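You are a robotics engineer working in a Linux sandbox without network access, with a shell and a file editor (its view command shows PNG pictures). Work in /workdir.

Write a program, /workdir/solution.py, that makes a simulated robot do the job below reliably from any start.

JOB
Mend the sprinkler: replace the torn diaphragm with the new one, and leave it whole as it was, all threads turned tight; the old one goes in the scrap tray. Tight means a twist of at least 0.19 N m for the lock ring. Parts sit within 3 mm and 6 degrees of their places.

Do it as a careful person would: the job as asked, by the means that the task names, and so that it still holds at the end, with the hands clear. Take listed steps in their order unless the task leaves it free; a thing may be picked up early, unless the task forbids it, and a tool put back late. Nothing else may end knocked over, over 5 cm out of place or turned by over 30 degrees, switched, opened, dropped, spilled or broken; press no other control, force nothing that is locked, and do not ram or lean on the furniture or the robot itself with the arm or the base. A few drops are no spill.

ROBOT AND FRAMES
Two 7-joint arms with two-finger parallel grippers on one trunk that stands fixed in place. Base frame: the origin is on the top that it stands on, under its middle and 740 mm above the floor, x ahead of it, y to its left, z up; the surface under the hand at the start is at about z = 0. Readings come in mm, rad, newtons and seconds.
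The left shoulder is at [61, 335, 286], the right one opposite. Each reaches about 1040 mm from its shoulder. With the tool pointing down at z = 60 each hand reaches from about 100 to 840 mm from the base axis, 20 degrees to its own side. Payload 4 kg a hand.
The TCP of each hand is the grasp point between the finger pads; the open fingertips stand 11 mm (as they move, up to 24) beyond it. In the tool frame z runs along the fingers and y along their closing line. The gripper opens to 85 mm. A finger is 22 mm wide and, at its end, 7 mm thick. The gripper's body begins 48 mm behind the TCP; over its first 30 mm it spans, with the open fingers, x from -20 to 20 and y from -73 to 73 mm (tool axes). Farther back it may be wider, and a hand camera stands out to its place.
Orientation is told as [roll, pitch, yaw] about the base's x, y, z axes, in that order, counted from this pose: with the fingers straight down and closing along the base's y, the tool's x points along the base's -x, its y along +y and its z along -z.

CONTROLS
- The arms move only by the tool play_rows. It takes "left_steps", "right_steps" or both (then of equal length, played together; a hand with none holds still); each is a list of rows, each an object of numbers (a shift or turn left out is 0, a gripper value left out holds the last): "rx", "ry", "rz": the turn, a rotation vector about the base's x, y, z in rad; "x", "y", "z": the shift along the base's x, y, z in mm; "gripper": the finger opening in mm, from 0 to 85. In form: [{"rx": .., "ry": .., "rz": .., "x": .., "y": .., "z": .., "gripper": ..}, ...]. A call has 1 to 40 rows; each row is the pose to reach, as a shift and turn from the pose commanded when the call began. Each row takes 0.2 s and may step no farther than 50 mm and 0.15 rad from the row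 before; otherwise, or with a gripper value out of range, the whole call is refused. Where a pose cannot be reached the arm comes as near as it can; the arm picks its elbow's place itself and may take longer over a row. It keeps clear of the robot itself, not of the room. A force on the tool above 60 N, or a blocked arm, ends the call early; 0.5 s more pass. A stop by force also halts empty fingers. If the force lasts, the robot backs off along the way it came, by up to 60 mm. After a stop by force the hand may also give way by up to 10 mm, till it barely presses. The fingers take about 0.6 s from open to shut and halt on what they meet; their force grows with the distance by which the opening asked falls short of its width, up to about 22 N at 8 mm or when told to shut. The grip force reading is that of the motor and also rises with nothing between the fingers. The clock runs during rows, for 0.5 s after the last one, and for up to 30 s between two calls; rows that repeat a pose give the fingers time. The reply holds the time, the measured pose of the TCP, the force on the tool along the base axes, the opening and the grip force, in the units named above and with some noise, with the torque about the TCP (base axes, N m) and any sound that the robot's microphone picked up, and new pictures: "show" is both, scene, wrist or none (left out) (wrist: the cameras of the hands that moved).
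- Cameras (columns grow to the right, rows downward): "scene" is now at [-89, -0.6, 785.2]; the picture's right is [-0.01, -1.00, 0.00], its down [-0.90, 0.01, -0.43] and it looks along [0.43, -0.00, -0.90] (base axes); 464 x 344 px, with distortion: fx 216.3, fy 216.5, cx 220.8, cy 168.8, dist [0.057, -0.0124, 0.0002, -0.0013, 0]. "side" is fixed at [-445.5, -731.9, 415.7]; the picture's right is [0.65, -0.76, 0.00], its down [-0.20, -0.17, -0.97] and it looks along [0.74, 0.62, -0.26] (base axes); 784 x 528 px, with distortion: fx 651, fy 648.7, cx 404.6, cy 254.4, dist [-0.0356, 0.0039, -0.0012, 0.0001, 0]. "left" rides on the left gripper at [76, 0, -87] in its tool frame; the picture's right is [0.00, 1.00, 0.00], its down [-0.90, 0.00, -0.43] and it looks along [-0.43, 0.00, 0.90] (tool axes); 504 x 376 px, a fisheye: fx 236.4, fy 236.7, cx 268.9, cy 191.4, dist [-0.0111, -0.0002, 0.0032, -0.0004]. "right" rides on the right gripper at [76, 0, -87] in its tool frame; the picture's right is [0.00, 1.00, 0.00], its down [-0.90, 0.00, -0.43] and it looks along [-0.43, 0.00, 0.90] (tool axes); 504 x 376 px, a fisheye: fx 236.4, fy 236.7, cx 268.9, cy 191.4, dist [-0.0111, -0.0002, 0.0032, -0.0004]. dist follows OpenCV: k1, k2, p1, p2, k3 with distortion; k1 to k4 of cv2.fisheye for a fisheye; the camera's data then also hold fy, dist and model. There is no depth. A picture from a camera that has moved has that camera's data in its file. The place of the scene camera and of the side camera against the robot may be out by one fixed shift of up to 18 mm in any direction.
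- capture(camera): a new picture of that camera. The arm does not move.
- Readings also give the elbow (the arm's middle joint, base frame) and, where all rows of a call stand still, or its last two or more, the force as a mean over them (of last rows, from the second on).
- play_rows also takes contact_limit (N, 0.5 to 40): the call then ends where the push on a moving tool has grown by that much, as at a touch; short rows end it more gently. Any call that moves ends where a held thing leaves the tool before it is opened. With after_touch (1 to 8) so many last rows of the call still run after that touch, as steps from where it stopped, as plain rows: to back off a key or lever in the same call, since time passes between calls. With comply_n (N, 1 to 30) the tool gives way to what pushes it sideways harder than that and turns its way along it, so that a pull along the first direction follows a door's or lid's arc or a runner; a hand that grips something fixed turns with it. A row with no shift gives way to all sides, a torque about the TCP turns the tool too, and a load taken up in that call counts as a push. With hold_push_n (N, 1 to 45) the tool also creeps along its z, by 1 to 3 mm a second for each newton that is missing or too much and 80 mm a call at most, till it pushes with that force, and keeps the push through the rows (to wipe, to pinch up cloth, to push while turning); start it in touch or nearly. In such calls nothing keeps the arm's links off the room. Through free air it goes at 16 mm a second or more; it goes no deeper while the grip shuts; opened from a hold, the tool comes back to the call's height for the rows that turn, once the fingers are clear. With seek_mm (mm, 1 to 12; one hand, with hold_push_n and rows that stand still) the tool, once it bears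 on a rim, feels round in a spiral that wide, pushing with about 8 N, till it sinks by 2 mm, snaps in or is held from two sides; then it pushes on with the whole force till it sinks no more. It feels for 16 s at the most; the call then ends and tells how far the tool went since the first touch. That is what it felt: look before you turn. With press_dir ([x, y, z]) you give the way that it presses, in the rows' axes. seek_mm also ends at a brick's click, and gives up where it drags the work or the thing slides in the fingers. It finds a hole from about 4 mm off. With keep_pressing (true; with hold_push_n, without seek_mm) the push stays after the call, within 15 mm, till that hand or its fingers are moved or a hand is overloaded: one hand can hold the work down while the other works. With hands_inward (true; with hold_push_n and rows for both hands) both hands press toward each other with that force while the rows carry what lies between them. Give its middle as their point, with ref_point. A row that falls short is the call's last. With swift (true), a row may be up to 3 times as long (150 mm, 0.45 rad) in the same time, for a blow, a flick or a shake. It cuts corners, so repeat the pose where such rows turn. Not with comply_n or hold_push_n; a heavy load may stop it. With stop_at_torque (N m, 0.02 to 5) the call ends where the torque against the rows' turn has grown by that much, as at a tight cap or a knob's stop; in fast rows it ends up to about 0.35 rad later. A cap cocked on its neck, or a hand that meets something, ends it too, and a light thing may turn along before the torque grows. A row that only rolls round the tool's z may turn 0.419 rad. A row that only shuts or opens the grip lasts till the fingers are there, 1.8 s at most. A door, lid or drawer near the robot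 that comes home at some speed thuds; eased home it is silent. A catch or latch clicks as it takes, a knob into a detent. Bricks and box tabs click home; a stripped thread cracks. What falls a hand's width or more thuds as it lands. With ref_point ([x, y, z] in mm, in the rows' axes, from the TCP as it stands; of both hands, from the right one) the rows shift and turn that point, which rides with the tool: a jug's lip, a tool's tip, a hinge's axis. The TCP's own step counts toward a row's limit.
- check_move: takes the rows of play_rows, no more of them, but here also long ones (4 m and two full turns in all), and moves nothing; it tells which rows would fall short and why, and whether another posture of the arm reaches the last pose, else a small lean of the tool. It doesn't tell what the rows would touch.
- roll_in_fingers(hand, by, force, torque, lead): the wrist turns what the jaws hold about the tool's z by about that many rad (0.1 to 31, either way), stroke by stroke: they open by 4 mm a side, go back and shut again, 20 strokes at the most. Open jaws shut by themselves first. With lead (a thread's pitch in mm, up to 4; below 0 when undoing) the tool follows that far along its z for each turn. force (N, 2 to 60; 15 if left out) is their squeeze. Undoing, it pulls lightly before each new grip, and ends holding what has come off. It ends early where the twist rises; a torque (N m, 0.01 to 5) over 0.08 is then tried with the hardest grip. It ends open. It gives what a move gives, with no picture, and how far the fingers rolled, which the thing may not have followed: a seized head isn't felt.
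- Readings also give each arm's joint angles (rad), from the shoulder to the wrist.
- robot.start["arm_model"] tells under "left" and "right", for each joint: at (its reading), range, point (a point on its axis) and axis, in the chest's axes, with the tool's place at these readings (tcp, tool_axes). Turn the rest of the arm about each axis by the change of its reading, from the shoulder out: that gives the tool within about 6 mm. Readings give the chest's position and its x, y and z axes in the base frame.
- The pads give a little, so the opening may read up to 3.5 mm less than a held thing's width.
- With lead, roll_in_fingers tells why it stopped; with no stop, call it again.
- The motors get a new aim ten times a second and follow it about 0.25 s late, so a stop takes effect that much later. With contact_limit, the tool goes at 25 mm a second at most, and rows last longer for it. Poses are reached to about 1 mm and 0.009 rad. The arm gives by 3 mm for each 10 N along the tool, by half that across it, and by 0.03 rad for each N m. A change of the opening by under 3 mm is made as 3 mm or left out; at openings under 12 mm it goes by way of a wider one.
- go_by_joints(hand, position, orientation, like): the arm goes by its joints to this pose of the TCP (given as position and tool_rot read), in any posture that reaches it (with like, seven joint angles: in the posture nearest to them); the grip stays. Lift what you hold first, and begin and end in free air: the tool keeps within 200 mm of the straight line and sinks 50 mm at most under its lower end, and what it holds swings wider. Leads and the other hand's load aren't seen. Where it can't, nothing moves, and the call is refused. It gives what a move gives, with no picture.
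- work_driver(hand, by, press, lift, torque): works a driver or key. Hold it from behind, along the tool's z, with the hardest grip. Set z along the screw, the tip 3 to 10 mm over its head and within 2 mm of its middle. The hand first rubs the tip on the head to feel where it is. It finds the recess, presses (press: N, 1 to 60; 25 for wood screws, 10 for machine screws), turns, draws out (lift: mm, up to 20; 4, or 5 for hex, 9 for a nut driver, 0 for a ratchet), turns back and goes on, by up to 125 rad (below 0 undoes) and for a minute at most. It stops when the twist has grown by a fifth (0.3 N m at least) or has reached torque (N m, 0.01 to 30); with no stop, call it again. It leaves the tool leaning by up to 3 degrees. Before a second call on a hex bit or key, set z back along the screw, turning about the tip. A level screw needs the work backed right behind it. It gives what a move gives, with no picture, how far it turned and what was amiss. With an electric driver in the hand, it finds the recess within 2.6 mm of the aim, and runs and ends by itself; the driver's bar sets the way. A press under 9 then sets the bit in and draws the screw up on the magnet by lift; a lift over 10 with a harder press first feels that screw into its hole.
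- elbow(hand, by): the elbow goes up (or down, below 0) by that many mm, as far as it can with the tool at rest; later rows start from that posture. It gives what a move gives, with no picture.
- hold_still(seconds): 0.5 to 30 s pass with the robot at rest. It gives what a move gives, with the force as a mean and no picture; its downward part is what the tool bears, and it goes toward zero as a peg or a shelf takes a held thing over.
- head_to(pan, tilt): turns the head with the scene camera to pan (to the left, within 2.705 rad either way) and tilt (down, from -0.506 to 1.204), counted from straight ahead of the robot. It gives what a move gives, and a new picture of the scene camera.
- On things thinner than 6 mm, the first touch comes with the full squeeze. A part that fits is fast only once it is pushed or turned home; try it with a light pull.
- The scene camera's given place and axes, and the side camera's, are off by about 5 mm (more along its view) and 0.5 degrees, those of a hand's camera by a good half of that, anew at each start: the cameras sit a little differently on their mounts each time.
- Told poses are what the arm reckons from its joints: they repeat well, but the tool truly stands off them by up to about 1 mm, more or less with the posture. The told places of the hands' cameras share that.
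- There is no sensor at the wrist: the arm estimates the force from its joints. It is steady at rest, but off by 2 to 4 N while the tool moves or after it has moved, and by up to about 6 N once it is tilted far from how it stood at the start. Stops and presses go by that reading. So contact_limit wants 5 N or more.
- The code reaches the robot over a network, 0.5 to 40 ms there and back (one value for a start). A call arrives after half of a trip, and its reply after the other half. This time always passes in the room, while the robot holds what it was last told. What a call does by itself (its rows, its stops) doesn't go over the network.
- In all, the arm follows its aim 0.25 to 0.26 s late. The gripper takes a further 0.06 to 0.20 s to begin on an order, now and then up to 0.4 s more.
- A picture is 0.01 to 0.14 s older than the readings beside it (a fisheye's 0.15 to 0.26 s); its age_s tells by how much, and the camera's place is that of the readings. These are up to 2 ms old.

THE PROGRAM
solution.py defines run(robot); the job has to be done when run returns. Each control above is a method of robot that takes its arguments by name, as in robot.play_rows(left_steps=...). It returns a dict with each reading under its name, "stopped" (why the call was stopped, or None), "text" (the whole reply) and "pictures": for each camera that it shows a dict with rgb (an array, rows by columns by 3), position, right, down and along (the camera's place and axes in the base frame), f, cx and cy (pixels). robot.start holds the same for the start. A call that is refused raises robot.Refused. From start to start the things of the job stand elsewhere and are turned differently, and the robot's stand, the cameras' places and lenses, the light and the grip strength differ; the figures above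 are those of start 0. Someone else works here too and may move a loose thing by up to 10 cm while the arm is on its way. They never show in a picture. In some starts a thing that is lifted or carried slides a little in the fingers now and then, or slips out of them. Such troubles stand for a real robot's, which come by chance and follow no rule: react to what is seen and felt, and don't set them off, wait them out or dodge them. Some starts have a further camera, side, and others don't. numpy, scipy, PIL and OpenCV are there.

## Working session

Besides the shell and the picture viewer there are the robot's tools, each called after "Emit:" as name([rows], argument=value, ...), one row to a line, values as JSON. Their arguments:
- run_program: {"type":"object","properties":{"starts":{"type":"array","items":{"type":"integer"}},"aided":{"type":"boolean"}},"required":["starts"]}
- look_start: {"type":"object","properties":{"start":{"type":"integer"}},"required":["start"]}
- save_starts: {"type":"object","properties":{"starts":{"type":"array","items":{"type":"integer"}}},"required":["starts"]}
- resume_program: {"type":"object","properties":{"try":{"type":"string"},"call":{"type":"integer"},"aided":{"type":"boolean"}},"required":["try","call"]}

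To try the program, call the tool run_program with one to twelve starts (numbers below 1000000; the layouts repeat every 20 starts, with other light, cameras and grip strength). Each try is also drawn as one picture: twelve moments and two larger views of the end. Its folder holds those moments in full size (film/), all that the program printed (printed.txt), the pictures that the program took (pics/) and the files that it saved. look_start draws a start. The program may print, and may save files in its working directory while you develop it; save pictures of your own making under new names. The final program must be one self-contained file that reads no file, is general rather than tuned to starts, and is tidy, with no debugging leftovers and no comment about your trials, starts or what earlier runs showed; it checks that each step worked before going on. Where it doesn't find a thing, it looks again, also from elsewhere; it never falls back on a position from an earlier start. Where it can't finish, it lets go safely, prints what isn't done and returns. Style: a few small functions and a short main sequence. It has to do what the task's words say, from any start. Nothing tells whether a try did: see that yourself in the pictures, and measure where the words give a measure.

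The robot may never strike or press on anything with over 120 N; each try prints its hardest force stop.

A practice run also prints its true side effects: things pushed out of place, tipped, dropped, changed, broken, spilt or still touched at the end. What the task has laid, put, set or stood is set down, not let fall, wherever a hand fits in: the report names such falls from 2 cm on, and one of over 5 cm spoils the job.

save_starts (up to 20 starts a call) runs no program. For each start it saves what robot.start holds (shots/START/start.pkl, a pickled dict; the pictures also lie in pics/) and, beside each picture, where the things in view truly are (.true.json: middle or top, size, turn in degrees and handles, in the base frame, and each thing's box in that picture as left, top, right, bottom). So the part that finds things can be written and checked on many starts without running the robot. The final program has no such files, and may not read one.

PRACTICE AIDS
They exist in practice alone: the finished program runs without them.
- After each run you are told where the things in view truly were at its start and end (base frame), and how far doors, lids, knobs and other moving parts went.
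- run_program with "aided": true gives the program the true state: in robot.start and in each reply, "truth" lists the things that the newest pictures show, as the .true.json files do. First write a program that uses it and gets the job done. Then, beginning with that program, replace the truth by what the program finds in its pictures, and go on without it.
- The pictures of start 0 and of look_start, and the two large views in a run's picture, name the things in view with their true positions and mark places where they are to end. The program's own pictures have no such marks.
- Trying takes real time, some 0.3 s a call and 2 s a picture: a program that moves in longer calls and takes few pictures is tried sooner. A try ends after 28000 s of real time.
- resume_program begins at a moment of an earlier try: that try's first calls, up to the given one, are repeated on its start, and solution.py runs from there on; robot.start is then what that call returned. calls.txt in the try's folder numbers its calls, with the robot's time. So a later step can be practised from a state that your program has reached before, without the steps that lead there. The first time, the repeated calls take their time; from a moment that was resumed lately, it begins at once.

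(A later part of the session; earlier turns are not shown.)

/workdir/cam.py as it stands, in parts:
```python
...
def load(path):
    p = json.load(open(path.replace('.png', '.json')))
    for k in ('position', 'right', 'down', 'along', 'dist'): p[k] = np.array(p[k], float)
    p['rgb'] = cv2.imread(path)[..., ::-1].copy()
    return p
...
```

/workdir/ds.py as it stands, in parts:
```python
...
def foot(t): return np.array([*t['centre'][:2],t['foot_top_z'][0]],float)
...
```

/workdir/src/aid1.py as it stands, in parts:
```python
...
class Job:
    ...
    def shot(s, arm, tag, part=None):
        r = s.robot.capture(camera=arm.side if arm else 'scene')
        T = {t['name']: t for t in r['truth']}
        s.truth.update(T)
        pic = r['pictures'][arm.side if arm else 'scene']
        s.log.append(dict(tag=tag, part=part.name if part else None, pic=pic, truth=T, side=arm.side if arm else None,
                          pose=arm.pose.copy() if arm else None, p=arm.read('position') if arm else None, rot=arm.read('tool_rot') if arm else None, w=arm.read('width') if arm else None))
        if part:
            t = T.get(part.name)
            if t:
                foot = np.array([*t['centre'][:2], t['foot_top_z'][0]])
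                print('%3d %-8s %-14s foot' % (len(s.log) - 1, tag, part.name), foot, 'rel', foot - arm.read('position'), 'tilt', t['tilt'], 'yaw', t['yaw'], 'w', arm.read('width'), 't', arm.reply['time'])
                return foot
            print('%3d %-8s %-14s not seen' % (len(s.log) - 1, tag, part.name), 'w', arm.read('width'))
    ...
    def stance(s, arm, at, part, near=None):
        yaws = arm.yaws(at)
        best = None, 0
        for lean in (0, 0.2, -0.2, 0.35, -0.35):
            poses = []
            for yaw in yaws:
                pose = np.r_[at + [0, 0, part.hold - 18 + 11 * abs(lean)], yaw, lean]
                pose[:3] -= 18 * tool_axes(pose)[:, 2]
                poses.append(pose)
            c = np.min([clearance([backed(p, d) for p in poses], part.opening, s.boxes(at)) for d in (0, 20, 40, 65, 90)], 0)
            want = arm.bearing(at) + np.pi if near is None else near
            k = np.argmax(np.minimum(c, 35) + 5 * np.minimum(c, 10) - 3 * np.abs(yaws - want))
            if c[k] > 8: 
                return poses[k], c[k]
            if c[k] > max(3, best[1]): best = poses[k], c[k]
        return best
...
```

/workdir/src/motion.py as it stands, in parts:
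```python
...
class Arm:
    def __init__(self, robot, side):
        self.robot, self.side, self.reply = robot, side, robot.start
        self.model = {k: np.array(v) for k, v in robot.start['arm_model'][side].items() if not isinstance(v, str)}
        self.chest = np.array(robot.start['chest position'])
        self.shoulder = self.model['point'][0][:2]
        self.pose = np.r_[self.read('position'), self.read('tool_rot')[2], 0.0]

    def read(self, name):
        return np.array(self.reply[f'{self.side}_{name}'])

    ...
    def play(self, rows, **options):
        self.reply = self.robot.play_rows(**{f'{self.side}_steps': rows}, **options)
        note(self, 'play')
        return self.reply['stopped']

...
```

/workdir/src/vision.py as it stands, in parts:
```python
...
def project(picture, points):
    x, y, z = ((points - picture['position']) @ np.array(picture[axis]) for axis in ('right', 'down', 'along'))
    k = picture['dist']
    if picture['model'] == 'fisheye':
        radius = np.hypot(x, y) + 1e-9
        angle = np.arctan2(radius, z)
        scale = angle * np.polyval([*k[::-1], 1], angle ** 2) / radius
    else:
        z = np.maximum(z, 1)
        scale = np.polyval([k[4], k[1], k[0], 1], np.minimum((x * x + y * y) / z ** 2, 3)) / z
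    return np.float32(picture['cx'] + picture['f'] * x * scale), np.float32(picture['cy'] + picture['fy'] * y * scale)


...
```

```bash
mkdir -p /workdir/src && cd /workdir && cat > src/final.py <<'E'
"""Mends the sprinkler valve: opens it, scraps the torn diaphragm, fits the new one and screws it shut.

A pose is the tool's (x, y, z, yaw, lean) in the base frame, in mm and rad; a thing's place is the middle of its foot.
Things are found by drawing their shapes into a camera's view and sliding the drawing over the picture.
"""
from dataclasses import dataclass

import cv2
import numpy as np
from scipy.spatial.transform import Rotation

TRAVEL, PARK = 165.0, 400.0  # heights of the tool for carrying, and for passing over everything
LOOK = 70.0                  # height of the tool over a thing's middle for a close look
RISE = 3.0 / (2 * np.pi)     # of the lock ring on its thread, mm per rad
THREAD = 8.0                 # height of that thread
TIGHT = 0.5                  # twist to which the lock ring is turned, N m


class Unfinished(Exception):
    """The job cannot go on."""


class Lost(Exception):
    """A part is not where it was thought to be."""


# ---------------------------------------------------------------- geometry

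def turned(yaw, pitch=0.0):
    return Rotation.from_euler('yz', [pitch, yaw]).as_matrix()


def tool_axes(pose):
    return turned(pose[3], pose[4]) @ np.diag([-1.0, 1.0, -1.0])


def changed(pose, **values):
    return np.array([values.get(name, old) for name, old in zip(('x', 'y', 'z', 'yaw', 'lean'), pose)], float)


def backed(pose, distance):
    return np.r_[pose[:3] - distance * tool_axes(pose)[:, 2], pose[3:]]


def raised(pose, z=TRAVEL):
    return backed(pose, (z - pose[2]) / np.cos(pose[4]))


def apart(a, b):
    return np.hypot(a[0] - b[0], a[1] - b[1])


def block(*spans, step=np.inf):
    """Points that fill a box, its corners included."""
    lines = [np.unique(np.linspace(low, high, int(np.ceil((high - low) / step - 1e-9).clip(1)) + 1))
             for low, high in spans]
    return np.stack(np.meshgrid(*lines), -1).reshape(-1, 3)


def bench(step, near):
    """Places on the bench, the nearest first."""
    return sorted(block((-120, 680), (-480, 480), (0, 0), step=step), key=lambda at: apart(at, near))


def box(centre, half, yaw=0.0, pitch=0.0):
    return np.array(centre, float), np.array(half, float), turned(yaw, pitch)


def gap(points, boxes):
    return np.min([np.linalg.norm(np.maximum(np.abs((points - centre) @ axes) - half, 0), axis=-1)
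                   for centre, half, axes in boxes], 0)


def clearance(poses, opening, boxes):
    """For each pose, how far the fingers, the gripper and its camera stay from the boxes."""
    w = opening / 2
    hand = np.vstack([block(*spans, step=24) for spans in (
        ((-11, 11), (-w - 9, w + 9), (-10, 24)), ((-16, 16), (-w - 30, w + 30), (-35, -12)),
        ((-20, 20), (-73, 73), (-93, -45)), ((-38, 38), (-38, 38), (-190, -95)), ((-57, -38), (-18, 18), (-115, -78)),
        ((60, 98), (-20, 20), (-115, -76)), ((38, 85), (-50, 50), (-172, -125)))])
    return gap(np.array([hand @ tool_axes(pose).T + pose[:3] for pose in poses]), boxes).min(1)


# ---------------------------------------------------------------- shapes

def drum(radius, low, high):
    angles = np.linspace(0, 2 * np.pi, 36, endpoint=False)
    return np.vstack([np.c_[radius * np.cos(angles), radius * np.sin(angles), np.full(36, z)] for z in (low, high)])


def pipe(radius, start, end):
    return drum(radius, start, end)[:, ::-1] + [0, 0, 33]


def panel(left, right, low, high):
    return np.array([(across, 0.577 * z - 97, z) for across in (left, right) for z in (low, high)])


def diaphragm(rubber, stem):
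    return [(drum(22, 0, 3), rubber), (drum(6, 3, 15), stem), (drum(4, 15, 22), stem)]


# What things look like: coloured convex solids, drawn in this order.
GREY, BLACK, WHITE, GREEN = (150, 150, 145), (25, 25, 30), (220, 220, 215), (35, 95, 55)
RING = [(drum(30, 0, 20), BLACK), (drum(19, 20, 20), (60, 60, 55))]
BONNET = [(drum(22, 0, 4), GREEN), (drum(18, 4, 30), GREEN), (drum(5, 37, 37), WHITE)]
SPRING = [(drum(7, 0, 16), (120, 120, 120)), (drum(7, 16, 16), (175, 175, 175)), (drum(4, 16, 16), (70, 70, 70))]
NEW, TORN = diaphragm(BLACK, (35, 100, 185)), diaphragm((115, 110, 100), (165, 130, 60))
CAP = [(drum(30, 50, 70), BLACK), (drum(18, 70, 91), GREEN), (drum(5, 98, 98), WHITE)]
VALVE = [(block((-160, 160), (-50, 50), (0, 12)), (185, 160, 110)), (pipe(14, -155, 152), WHITE),
         (pipe(16, -58, 88), GREEN), (drum(14, 45, 78) + [70, 0, 0], BLACK)] + CAP
TRAY = [(block((-65, 65), (-50, 50), (0, 22)), (185, 55, 45))]
LEAFLET = [(panel(*edges), colour) for colour, *panels in (
    ((205, 205, 200), (-210, 210, 0, 265)), ((115, 115, 115), (-195, 46, 238, 257), (50, 178, 108, 124)),
    ((145, 160, 145), (-95, 195, 128, 158), (-185, -110, 15, 80)),
    ((113, 108, 77), (-190, -110, 168, 192), (-85, 35, 52, 84), (54, 192, 40, 82)),
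    ((50, 60, 60), (-66, -38, 168, 186), (132, 156, 168, 188), (-30, -6, 216, 234), (168, 194, 214, 236),
     (-128, -104, 104, 122), (-168, -132, 54, 80))) for edges in panels]

# What the hand has to keep clear of.
ROBOT_BULK = [box((-13, 0, 103), (87, 25, 13)), box((0, 0, 45), (48, 48, 45)), box((60, 330, 200), (60, 60, 200)),
              box((60, -330, 200), (60, 60, 200)), box((-77, 0, 432), (20, 20, 327), pitch=-0.24)]
VALVE_BULK = [box((0, 0, 6), (160, 50, 6)), box((0, 0, 25), (170, 24, 25)), box((0, 0, 49), (30, 30, 49)),
              box((85, 0, 50), (18, 18, 50))]
TRAY_BULK = [box((63 * side, 0, 11), (2, 50, 11)) for side in (-1, 1)] + \
            [box((0, 48 * side, 11), (65, 2, 11)) for side in (-1, 1)]
LEAFLET_BULK = [box((0, -21, 133), (4, 210, 153), np.pi / 2, 0.523), box((0, 40, 65), (210, 60, 65))]


@dataclass(eq=False)
class Thing:
    name: str
    solids: list
    bulk: list
    sure: float  # the least score at which a match is believed
    at: np.ndarray = None
    yaw: float = 0.0

    def boxes(self):
        axes = turned(self.yaw)
        return [(self.at + axes @ centre, half, axes @ own) for centre, half, own in self.bulk]


class Part(Thing):
    """A round part; it is gripped across its width with the tool at hold over its foot, which sits at seat."""

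    def __init__(self, name, solids, sure, width, hold, seat):
        self.radius, _, self.height = np.vstack([points for points, _ in solids]).max(0)
        super().__init__(name, solids, [box((0, 0, self.height / 2), (self.radius, self.radius, self.height / 2))], sure)
        self.width, self.opening, self.hold, self.seat = width, width + 16, hold, seat


# ---------------------------------------------------------------- vision

def project(picture, points):
    x, y, z = ((points - picture['position']) @ np.array(picture[axis]) for axis in ('right', 'down', 'along'))
    k = picture['dist']
    if picture['model'] == 'fisheye':
        radius = np.hypot(x, y) + 1e-9
        angle = np.arctan2(radius, z)
        scale = angle * np.polyval([*k[::-1], 1], angle ** 2) / radius
    else:
        z = np.maximum(z, 1)
        scale = np.polyval([k[4], k[1], k[0], 1], np.minimum((x * x + y * y) / z ** 2, 3)) / z
    return np.float32(picture['cx'] + picture['f'] * x * scale), np.float32(picture['cy'] + picture['fy'] * y * scale)


def from_above(picture, centre, cells, grain):
    """The picture laid out on the level plane through centre, at grain mm a pixel."""
    steps = np.arange(-cells, cells + 1) * grain
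    u, v = project(picture, np.stack(np.meshgrid(steps, steps, 0), -1)[:, :, 0] + centre)
    return np.float32(cv2.remap(picture['rgb'], u, v, cv2.INTER_LINEAR, borderMode=cv2.BORDER_REPLICATE))


def edges(image):
    contrasts = image @ np.float32([[0.33, 0.8, -0.3], [0.33, -0.8, -0.3], [0.33, 0.0, 0.6]])
    return cv2.GaussianBlur(contrasts, (0, 0), 1.2) - cv2.GaussianBlur(contrasts, (0, 0), 4)


def drawing(eye, solids, at, yaw, grain):
    """The solids as seen from eye, laid out like from_above: the plane's height, the drawing's edges and its mask."""
    corners = [points @ turned(yaw).T + at for points, _ in solids]
    level = np.vstack(corners)[:, 2].mean()
    outlines = [(eye + (points - eye) * (level - eye[2]) / (points[:, 2:] - eye[2]) - at)[:, :2] / grain
                for points in corners]
    half = int(np.abs(np.vstack(outlines)).max()) + 7
    canvas = np.full((8 * half + 4, 8 * half + 4, 4), (*GREY, 0), np.uint8)
    for outline, (_, colour) in zip(outlines, solids):
        cv2.fillConvexPoly(canvas, cv2.convexHull(np.int32((outline + half) * 64 + 24.5)), (*colour, 255), shift=4)
    canvas = np.float32(cv2.resize(canvas, (2 * half + 1,) * 2, interpolation=cv2.INTER_AREA))
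    return level, edges(canvas[..., :3]), cv2.dilate(canvas[..., 3], np.ones((7, 7))) / 255


def match(picture, solids, at, span, grain, yaw=0.0):
    """Score (1 at best), place and yaw of the best fit of the solids within span of a place."""
    level, template, mask = drawing(np.array(picture['position']), solids, at, yaw, grain)
    reach = int(span / grain) + 2
    view = edges(from_above(picture, np.r_[at[:2], level], len(mask) // 2 + reach, grain))
    strength = np.sum(template ** 2 * mask[..., None])
    overlap = cv2.matchTemplate(view, template * mask[..., None], cv2.TM_CCORR)
    energy = cv2.matchTemplate((view ** 2).sum(2), mask, cv2.TM_CCORR)
    _, score, _, (i, j) = cv2.minMaxLoc((overlap / np.sqrt(strength * (energy + 0.1 * strength)))[1:-1, 1:-1])
    shift = [np.clip((c - a) / (2 * (2 * b - a - c) + 1e-9), -1, 1)
             for a, b, c in (overlap[j + 1, i:i + 3], overlap[j:j + 3, i + 1])]
    return score, at + np.r_[(np.array([i, j]) + 1 + shift - reach) * grain, 0], yaw


def ranked(matches):
    return sorted(matches, key=lambda found: -found[0])


def search(picture, solids, yaws, grain):
    """The best fit anywhere on the bench."""
    def refined(score, at, yaw):
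        for step in (0.08, 0.03):
            score, at, yaw = ranked(match(picture, solids, at, 30, grain, yaw + k * step) for k in (-1, 0, 1))[0]
        return score, at, yaw
    rough = ranked(match(picture, solids, at, 85, grain, yaw)
                   for at in block((20, 660), (-400, 400), (0, 0), step=160) for yaw in yaws)
    return ranked(refined(*found) for found in rough[:10])[0]


# ---------------------------------------------------------------- an arm

class Arm:
    def __init__(self, robot, side):
        self.robot, self.side, self.reply = robot, side, robot.start
        self.model = {key: np.array(value) for key, value in robot.start['arm_model'][side].items()}
        self.shoulder = self.model['point'][0]
        self.pose = np.r_[self.read('position'), self.read('tool_rot')[2], 0.0]
        self.squint = np.zeros(3)  # how far off the hand's camera sees things, in the hand's axes

    def read(self, name):
        return np.array(self.reply[f'{self.side}_{name}'])

    def bearing(self, at):
        return np.arctan2(at[1] - self.shoulder[1], at[0] - self.shoulder[0])

    def reaches(self, at, spare=0):
        return 265 + spare < apart(at, self.shoulder) < 710 - spare

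    def yaws(self, at):
        """The turns that the wrist allows over a place."""
        return self.bearing(at) + np.pi + 0.3 * self.model['axis'][0][2] + np.linspace(-2.4, 2.4, 33)

    def joints(self, pose):
        """Joint angles for a pose, with the elbow up and the wrist not wound round."""
        model, sense = self.model, self.model['axis'][0][2]
        bearing, free = self.bearing(pose), [0, 1, 3, 4, 5, 6]
        angles = np.array([sense * bearing, 0.6, -0.4, 1.7, 0.0, 0.85, sense * (pose[3] - bearing - np.pi)])
        for _ in range(40):
            turn, shift, axes, points = np.eye(3), np.array(self.robot.start['chest position']), [], []
            for axis, point, angle in zip(model['axis'], model['point'], angles - model['at']):
                axes.append(turn @ axis)
                points.append(turn @ point + shift)
                turn = turn @ Rotation.from_rotvec(axis * angle).as_matrix()
                shift = points[-1] - turn @ point
            tcp = turn @ model['tcp'] + shift
            miss = np.r_[(pose[:3] - tcp) / 300,
                         Rotation.from_matrix(tool_axes(pose) @ model['tool_axes'] @ turn.T).as_rotvec()]
            slopes = np.c_[np.cross(axes, tcp - points) / 300, axes].T[:, free]
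            step = np.linalg.solve(slopes.T @ slopes + 1e-4 * np.eye(6), slopes.T @ miss)
            angles[free] += step * min(1, 0.4 / (np.abs(step).max() + 1e-9))
        return angles

    def follow(self, reply, pose):
        """Notes where a call left the tool, and returns whether it was stopped on its way to pose."""
        self.reply, stopped = reply, reply['stopped']
        if stopped:
            halfway = (self.pose[3] + pose[3]) / 2
            yaw = halfway + np.angle(np.exp(1j * (self.read('tool_rot')[2] - halfway)))
            pose = np.r_[self.read('position'), yaw, self.read('tool_rot')[1]]
        self.pose = np.array(pose, float)
        if stopped and 'left the tool' in stopped:
            raise Lost
        return bool(stopped)

    def move(self, pose, step=45.0, **options):
        change = pose - self.pose
        if abs(change[3]) > 3:
            return self.move(self.pose + change / 2, step, **options) or self.move(pose, step, **options)
        count = int(max(np.linalg.norm(change[:3]) / step, np.linalg.norm(change[3:]) / 0.14)) + 1
        rows = []
        for share in np.arange(1, count + 1) / count:
            twist = Rotation.from_matrix(tool_axes(self.pose + share * change) @ tool_axes(self.pose).T).as_rotvec()
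            rows.append(dict(zip(('x', 'y', 'z', 'rx', 'ry', 'rz'), np.r_[share * change[:3], twist].tolist())))
        return self.follow(self.robot.play_rows(**{f'{self.side}_steps': rows}, **options), pose)

    def go(self, pose, step=45.0):
        """A move through free air, which has to arrive."""
        if self.move(pose, step) or np.linalg.norm(self.read('position') - pose[:3]) > 8:
            raise Unfinished(f'the {self.side} arm did not get through')

    def go_by_joints(self, pose):
        orientation = [0.0, float(pose[4]), float(np.angle(np.exp(1j * pose[3])))]
        if self.follow(self.robot.go_by_joints(hand=self.side, position=pose[:3].tolist(), orientation=orientation,
                                               like=self.joints(pose).tolist()), pose):
            raise Unfinished(f'the {self.side} arm did not get through')

    def park(self):
        at = np.array([330, np.copysign(600, self.shoulder[1]), PARK])
        self.go_by_joints(np.r_[at, self.bearing(at) + np.pi, 0])

    def grip(self, opening):
        self.follow(self.robot.play_rows(**{f'{self.side}_steps': [{'gripper': float(opening)}] * 2}), self.pose)

    def clasp(self, part):
        self.grip(0)
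        if abs(self.read('width') - part.width) > 4:
            raise Lost

    def picture(self):
        self.robot.hold_still(seconds=0.5)  # pictures lag behind the readings
        picture = dict(self.robot.capture(camera=self.side)['pictures'][self.side])
        picture['position'] = picture['position'] - turned(*self.pose[3:]) @ self.squint
        return picture
E
```

```text
(no output)
```

```bash
cd /workdir && python3 - <<'E'
import pickle
S=pickle.load(open('shots/0/start.pkl','rb'))
print({k:(type(v).__name__) for k,v in S['arm_model']['left'].items()}, S['arm_model'].keys())
print(S['arm_model']['left']['range'], S['arm_model']['left']['point'][0])
E
grep -h "NOTE" runs/018_*/printed.txt | sed 's/.*\] \[/[/' | sed 's/[0-9]\+/N/g' | sort | uniq -c | sort -rn | cut -c1-300 | head; grep -B3 -A6 "left the tool" runs/018_start2/printed.txt | cut -c1-220
```

```text
{'at': 'list', 'range': 'list', 'point': 'list', 'axis': 'list', 'slides': 'list', 'tcp': 'list', 'tool_axes': 'list'} dict_keys(['left', 'right'])
[[-3.05433, 3.05433], [-2.19911, 2.19911], [-3.05433, 3.05433], [0.03491, 2.53073], [-3.05433, 3.05433], [-2.04204, 2.04204], [-3.05433, 3.05433]] [60.0, 330.0, -128.3]
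    112 ['stops so far: N, the hardest at N N']
      7 ['stops so far: N, the hardest at N N', 'stopped in row N (left hand): the held thing left the tool; the commanded pose is now the measured one']
      4 ['stopped in row N (right hand): the torque grew by the amount asked; the commanded pose is now the measured one']
      3 ['stopped in row N (left hand): the torque grew by the amount asked; the commanded pose is now the measured one']
      2 ['right hand out of reach, approached as far as the arm can: row N (row N: joint N, N at its end (N is at the shoulder); short by N.N mm and N.N rad)']
      2 ['right hand out of reach, approached as far as the arm can: row N (row N: joint N at its end (N is at the shoulder); short by N.N mm and N.N rad)']
      1 ['the left upper arm leant on something, up to N N', 'stops so far: N, the hardest at N N']
      1 ['stops so far: N, the hardest at N N', 'stopped (left hand): the force on the tool passed its limit at N N (the readings are from after the stop); the commanded pose is now the measured one']
      1 ['stopped in row N (left hand): the held thing left the tool; the commanded pose is now the measured one']
      1 ['left hand out of reach, approached as far as the arm can: row N (row N: joint N at its end (N is at the shoulder); short by N.N mm and N.N rad)']
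 44 hover    valve bonnet   foot [292. 146.   0.] rel [  -0.1    0.2 -165.2] tilt 0 yaw 4.0 w 55.4 t 296.3
 45 look     valve bonnet   foot [292. 146.   0.] rel [  1.    0.  -88.3] tilt 0 yaw 4.0 w 55.4 t 297.3
 46 gripped  valve bonnet   foot [292. 146.   0.] rel [  0.4   0.2 -34.4] tilt 0 yaw 4.0 w 35.3 t 302.2
   NOTE play 304.7 [291.3 146.2 165. ] ['stopped in row 3 (left hand): the held thing left the tool; the commanded pose is now the measured one']
 47 lifted   valve bonnet   foot [243. 119.   0.] rel [ -48.3  -27.2 -165. ] tilt 0 yaw 25.0 w 0.0 t 304.7
LOST
 48 lost     valve bonnet   foot [243. 119.   0.] rel [ -48.4  -27.  -164.9] tilt 0 yaw 25.0 w 0.0 t 305.7
take valve bonnet left [243.   119.    35.     3.19   0.  ] clear 20.39575354561981
 50 hover    valve bonnet   foot [243. 119.   0.] rel [   0.3   -0.3 -164.9] tilt 0 yaw 25.0 w 56.9 t 311.2
 51 look     valve bonnet   foot [243. 119.   0.] rel [  0.4   0.  -87.9] tilt 0 yaw 25.0 w 56.5 t 312.1
```

```bash
cd /workdir && grep -c "left the tool" runs/018_*/printed.txt; grep -B4 -A1 "out of reach" runs/018_start1[16]/printed.txt runs/018_start[0368]/printed.txt runs/018_start1[37]/printed.txt | cut -c1-260 | head -30; grep -B3 "left the tool" runs/018_start18/printed.txt | cut -c1-150 | head -40
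```

```text
runs/018_start0/printed.txt:0
runs/018_start11/printed.txt:0
runs/018_start13/printed.txt:0
runs/018_start16/printed.txt:0
runs/018_start17/printed.txt:0
runs/018_start18/printed.txt:7
runs/018_start2/printed.txt:1
runs/018_start3/printed.txt:0
runs/018_start6/printed.txt:0
runs/018_start8/printed.txt:0
runs/018_start6/printed.txt- 19 gripped  valve spring   foot [160. 120.  73.] rel [  0.2  -0.1 -26.7] tilt 0 yaw -90.0 w 14.0 t 175.2
runs/018_start6/printed.txt- 20 lifted   valve spring   foot [160. 120. 139.] rel [  0.    0.6 -26.3] tilt 0 yaw -90.0 w 14.0 t 177.3
runs/018_start6/printed.txt-put valve spring right [214.4  341.46  27.     3.74   0.  ] clear 35.16307143230924
runs/018_start6/printed.txt-travel at 320
runs/018_start6/printed.txt:   NOTE play 182.7 [205.  303.6 319.8] ['right hand out of reach, approached as far as the arm can: row 7 (row 7: joint 4, 6 at its end (1 is at the shoulder); short by 11.0 mm and 0.052 rad)']
runs/018_start6/printed.txt- 21 carried  valve spring   foot [214. 341. 139.] rel [ -0.4  -0.3 -26.3] tilt 0 yaw -151.0 w 14.0 t 184.8
--
runs/018_start6/printed.txt- 22 down     valve spring   foot [214. 342.   0.] rel [ -0.5   0.1 -26.7] tilt 0 yaw -151.0 w 14.0 t 189.4
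runs/018_start6/printed.txt- 23 left     valve spring   foot [214. 342.   0.] rel [  0.4   0.5 -77.2] tilt 0 yaw -151.0 w 27.5 t 191.7
runs/018_start6/printed.txt-take torn diaphragm right [160.   120.    87.5    4.79   0.  ] clear 55.290033089783364
runs/018_start6/printed.txt-travel at 320
runs/018_start6/printed.txt:   NOTE play 194.0 [213.8 340.2 239.4] ['right hand out of reach, approached as far as the arm can: row 2 (row 2: joint 4 at its end (1 is at the shoulder); short by 3.0 mm and 0.0 rad)']
runs/018_start6/printed.txt- 24 look     torn diaphragm foot [160. 120.  58.] rel [  0.2   0.3 -90.9] tilt 0 yaw -90.0 w 44.8 t 199.9
--
runs/018_start6/printed.txt- 48 down     diaphragm      foot [160. 120.  58.] rel [  0.2  -0.2 -29.8] tilt 0 yaw 52.0 w 12.7 t 313.6
runs/018_start6/printed.txt- 49 left     diaphragm      foot [160. 120.  58.] rel [  0.    0.1 -91.6] tilt 0 yaw 52.0 w 24.3 t 315.9
runs/018_start6/printed.txt-take valve spring right [214.   342.    27.     3.74   0.  ] clear 35.25327185164794
runs/018_start6/printed.txt-travel at 320
runs/018_start6/printed.txt:   NOTE play 320.4 [204.3 303.5 319.3] ['right hand out of reach, approached as far as the arm can: row 7 (row 7: joint 4, 6 at its end (1 is at the shoulder); short by 11.0 mm and 0.052 rad)']
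runs/018_start6/printed.txt- 50 hover    valve spring   foot [214. 342.   0.] rel [   0.1   -0.1 -165.2] tilt 0 yaw -151.0 w 45.1 t 323.8
--
runs/018_start6/printed.txt- 52 gripped  valve spring   foot [214. 342.   0.] rel [  0.    0.3 -27.7] tilt 0 yaw -151.0 w 14.0 t 330.0
runs/018_start6/printed.txt- 53 lifted   valve spring   foot [214. 342. 138.] rel [  0.1   0.  -27.2] tilt 0 yaw -151.0 w 14.0 t 332.5
runs/018_start6/printed.txt-put valve spring right [160.   120.   100.     4.79   0.  ] clear 55.290033089783364
runs/018_start6/printed.txt-travel at 320
runs/018_start6/printed.txt:   NOTE play 334.9 [213.1 340.8 238.4] ['right hand out of reach, approached as far as the arm can: row 2 (row 2: joint 4 at its end (1 is at the shoulder); short by 4.0 mm and 0.0 rad)']
runs/018_start6/printed.txt- 54 carried  valve spring   foot [159. 121. 137.] rel [ -0.4   0.8 -27.2] tilt 0 yaw -90.0 w 14.0 t 338.9
stroke 2.4 False [110.5 -30.1  99. ] [-0.8 -2.   3.4] [ 0.19 -0.18  0.01]
   NOTE play 438.5 [110.2 -29.8  97.8] ['stops so far: 1, the hardest at 60 N']
   NOTE play 440.4 [109.5 -30.2  97.3] ['stops so far: 1, the hardest at 60 N']
   NOTE play 441.4 [109.8 -30.   97.7] ['stops so far: 1, the hardest at 60 N', 'stopped in row 2 (left hand): the held thing left the tool; the comma
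--
stroke 3.3 False [110.  -30.2  97.5] [ 0.5 -1.5  0.3] [0.26 0.18 0.1 ]
   NOTE play 444.9 [109.6 -30.3  97.5] ['stops so far: 1, the hardest at 60 N']
   NOTE play 446.8 [109.4 -30.2  97.3] ['stops so far: 1, the hardest at 60 N']
   NOTE play 448.7 [110.1 -29.8  99.4] ['stops so far: 1, the hardest at 60 N', 'stopped in row 2 (left hand): the held thing left the tool; the comma
--
   NOTE play 491.7 [110.1 -29.8  96.1] ['stops so far: 1, the hardest at 60 N']
   NOTE play 493.6 [110.  -29.5  96.1] ['stops so far: 1, the hardest at 60 N']
   NOTE play 495.4 [108.5 -23.6  97.5] ['stops so far: 1, the hardest at 60 N']
   NOTE play 497.1 [109.6 -29.4  96. ] ['stops so far: 1, the hardest at 60 N', 'stopped in row 7 (left hand): the held thing left the tool; the comma
--
  creep 2.301 0.09   NOTE play 501.4 [109.7 -29.4  95.7] ['stops so far: 1, the hardest at 60 N']
   NOTE play 503.3 [109.8 -29.1  96.1] ['stops so far: 1, the hardest at 60 N']
   NOTE play 505.1 [107.4 -23.2  97.9] ['stops so far: 1, the hardest at 60 N']
   NOTE play 507.0 [109.7 -29.2  95.9] ['stops so far: 1, the hardest at 60 N', 'stopped in row 7 (left hand): the held thing left the tool; the comma
--
   NOTE play 523.3 [108.7 -30.9  96.1] ['stops so far: 1, the hardest at 60 N']
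   NOTE play 525.3 [109.4 -29.9  94.8] ['stops so far: 1, the hardest at 60 N']
   NOTE play 527.1 [107.4 -22.7  96.9] ['stops so far: 1, the hardest at 60 N']
   NOTE play 528.8 [109.8 -29.3  94.5] ['stops so far: 1, the hardest at 60 N', 'stopped in row 7 (left hand): the held thing left the tool; the comma
--
  creep 2.304 -0.03   NOTE play 531.5 [109.7 -29.1  94.6] ['stops so far: 1, the hardest at 60 N']
   NOTE play 533.4 [109.6 -29.7  94.5] ['stops so far: 1, the hardest at 60 N']
   NOTE play 535.2 [108.5 -23.8  95.7] ['stops so far: 1, the hardest at 60 N']
   NOTE play 537.1 [109.3 -29.6  94.8] ['stops so far: 1, the hardest at 60 N', 'stopped in row 7 (left hand): the held thing left the tool; the comma
--
   NOTE play 538.6 [109.7 -29.4  95. ] ['stops so far: 1, the hardest at 60 N']
   NOTE play 540.5 [109.2 -29.5  95.1] ['stops so far: 1, the hardest at 60 N']
   NOTE play 542.4 [108.  -24.   96.1] ['stops so far: 1, the hardest at 60 N']
   NOTE play 544.2 [108.7 -30.   94. ] ['stops so far: 1, the hardest at 60 N', 'stopped in row 7 (left hand): the held thing left the tool; the comma
```

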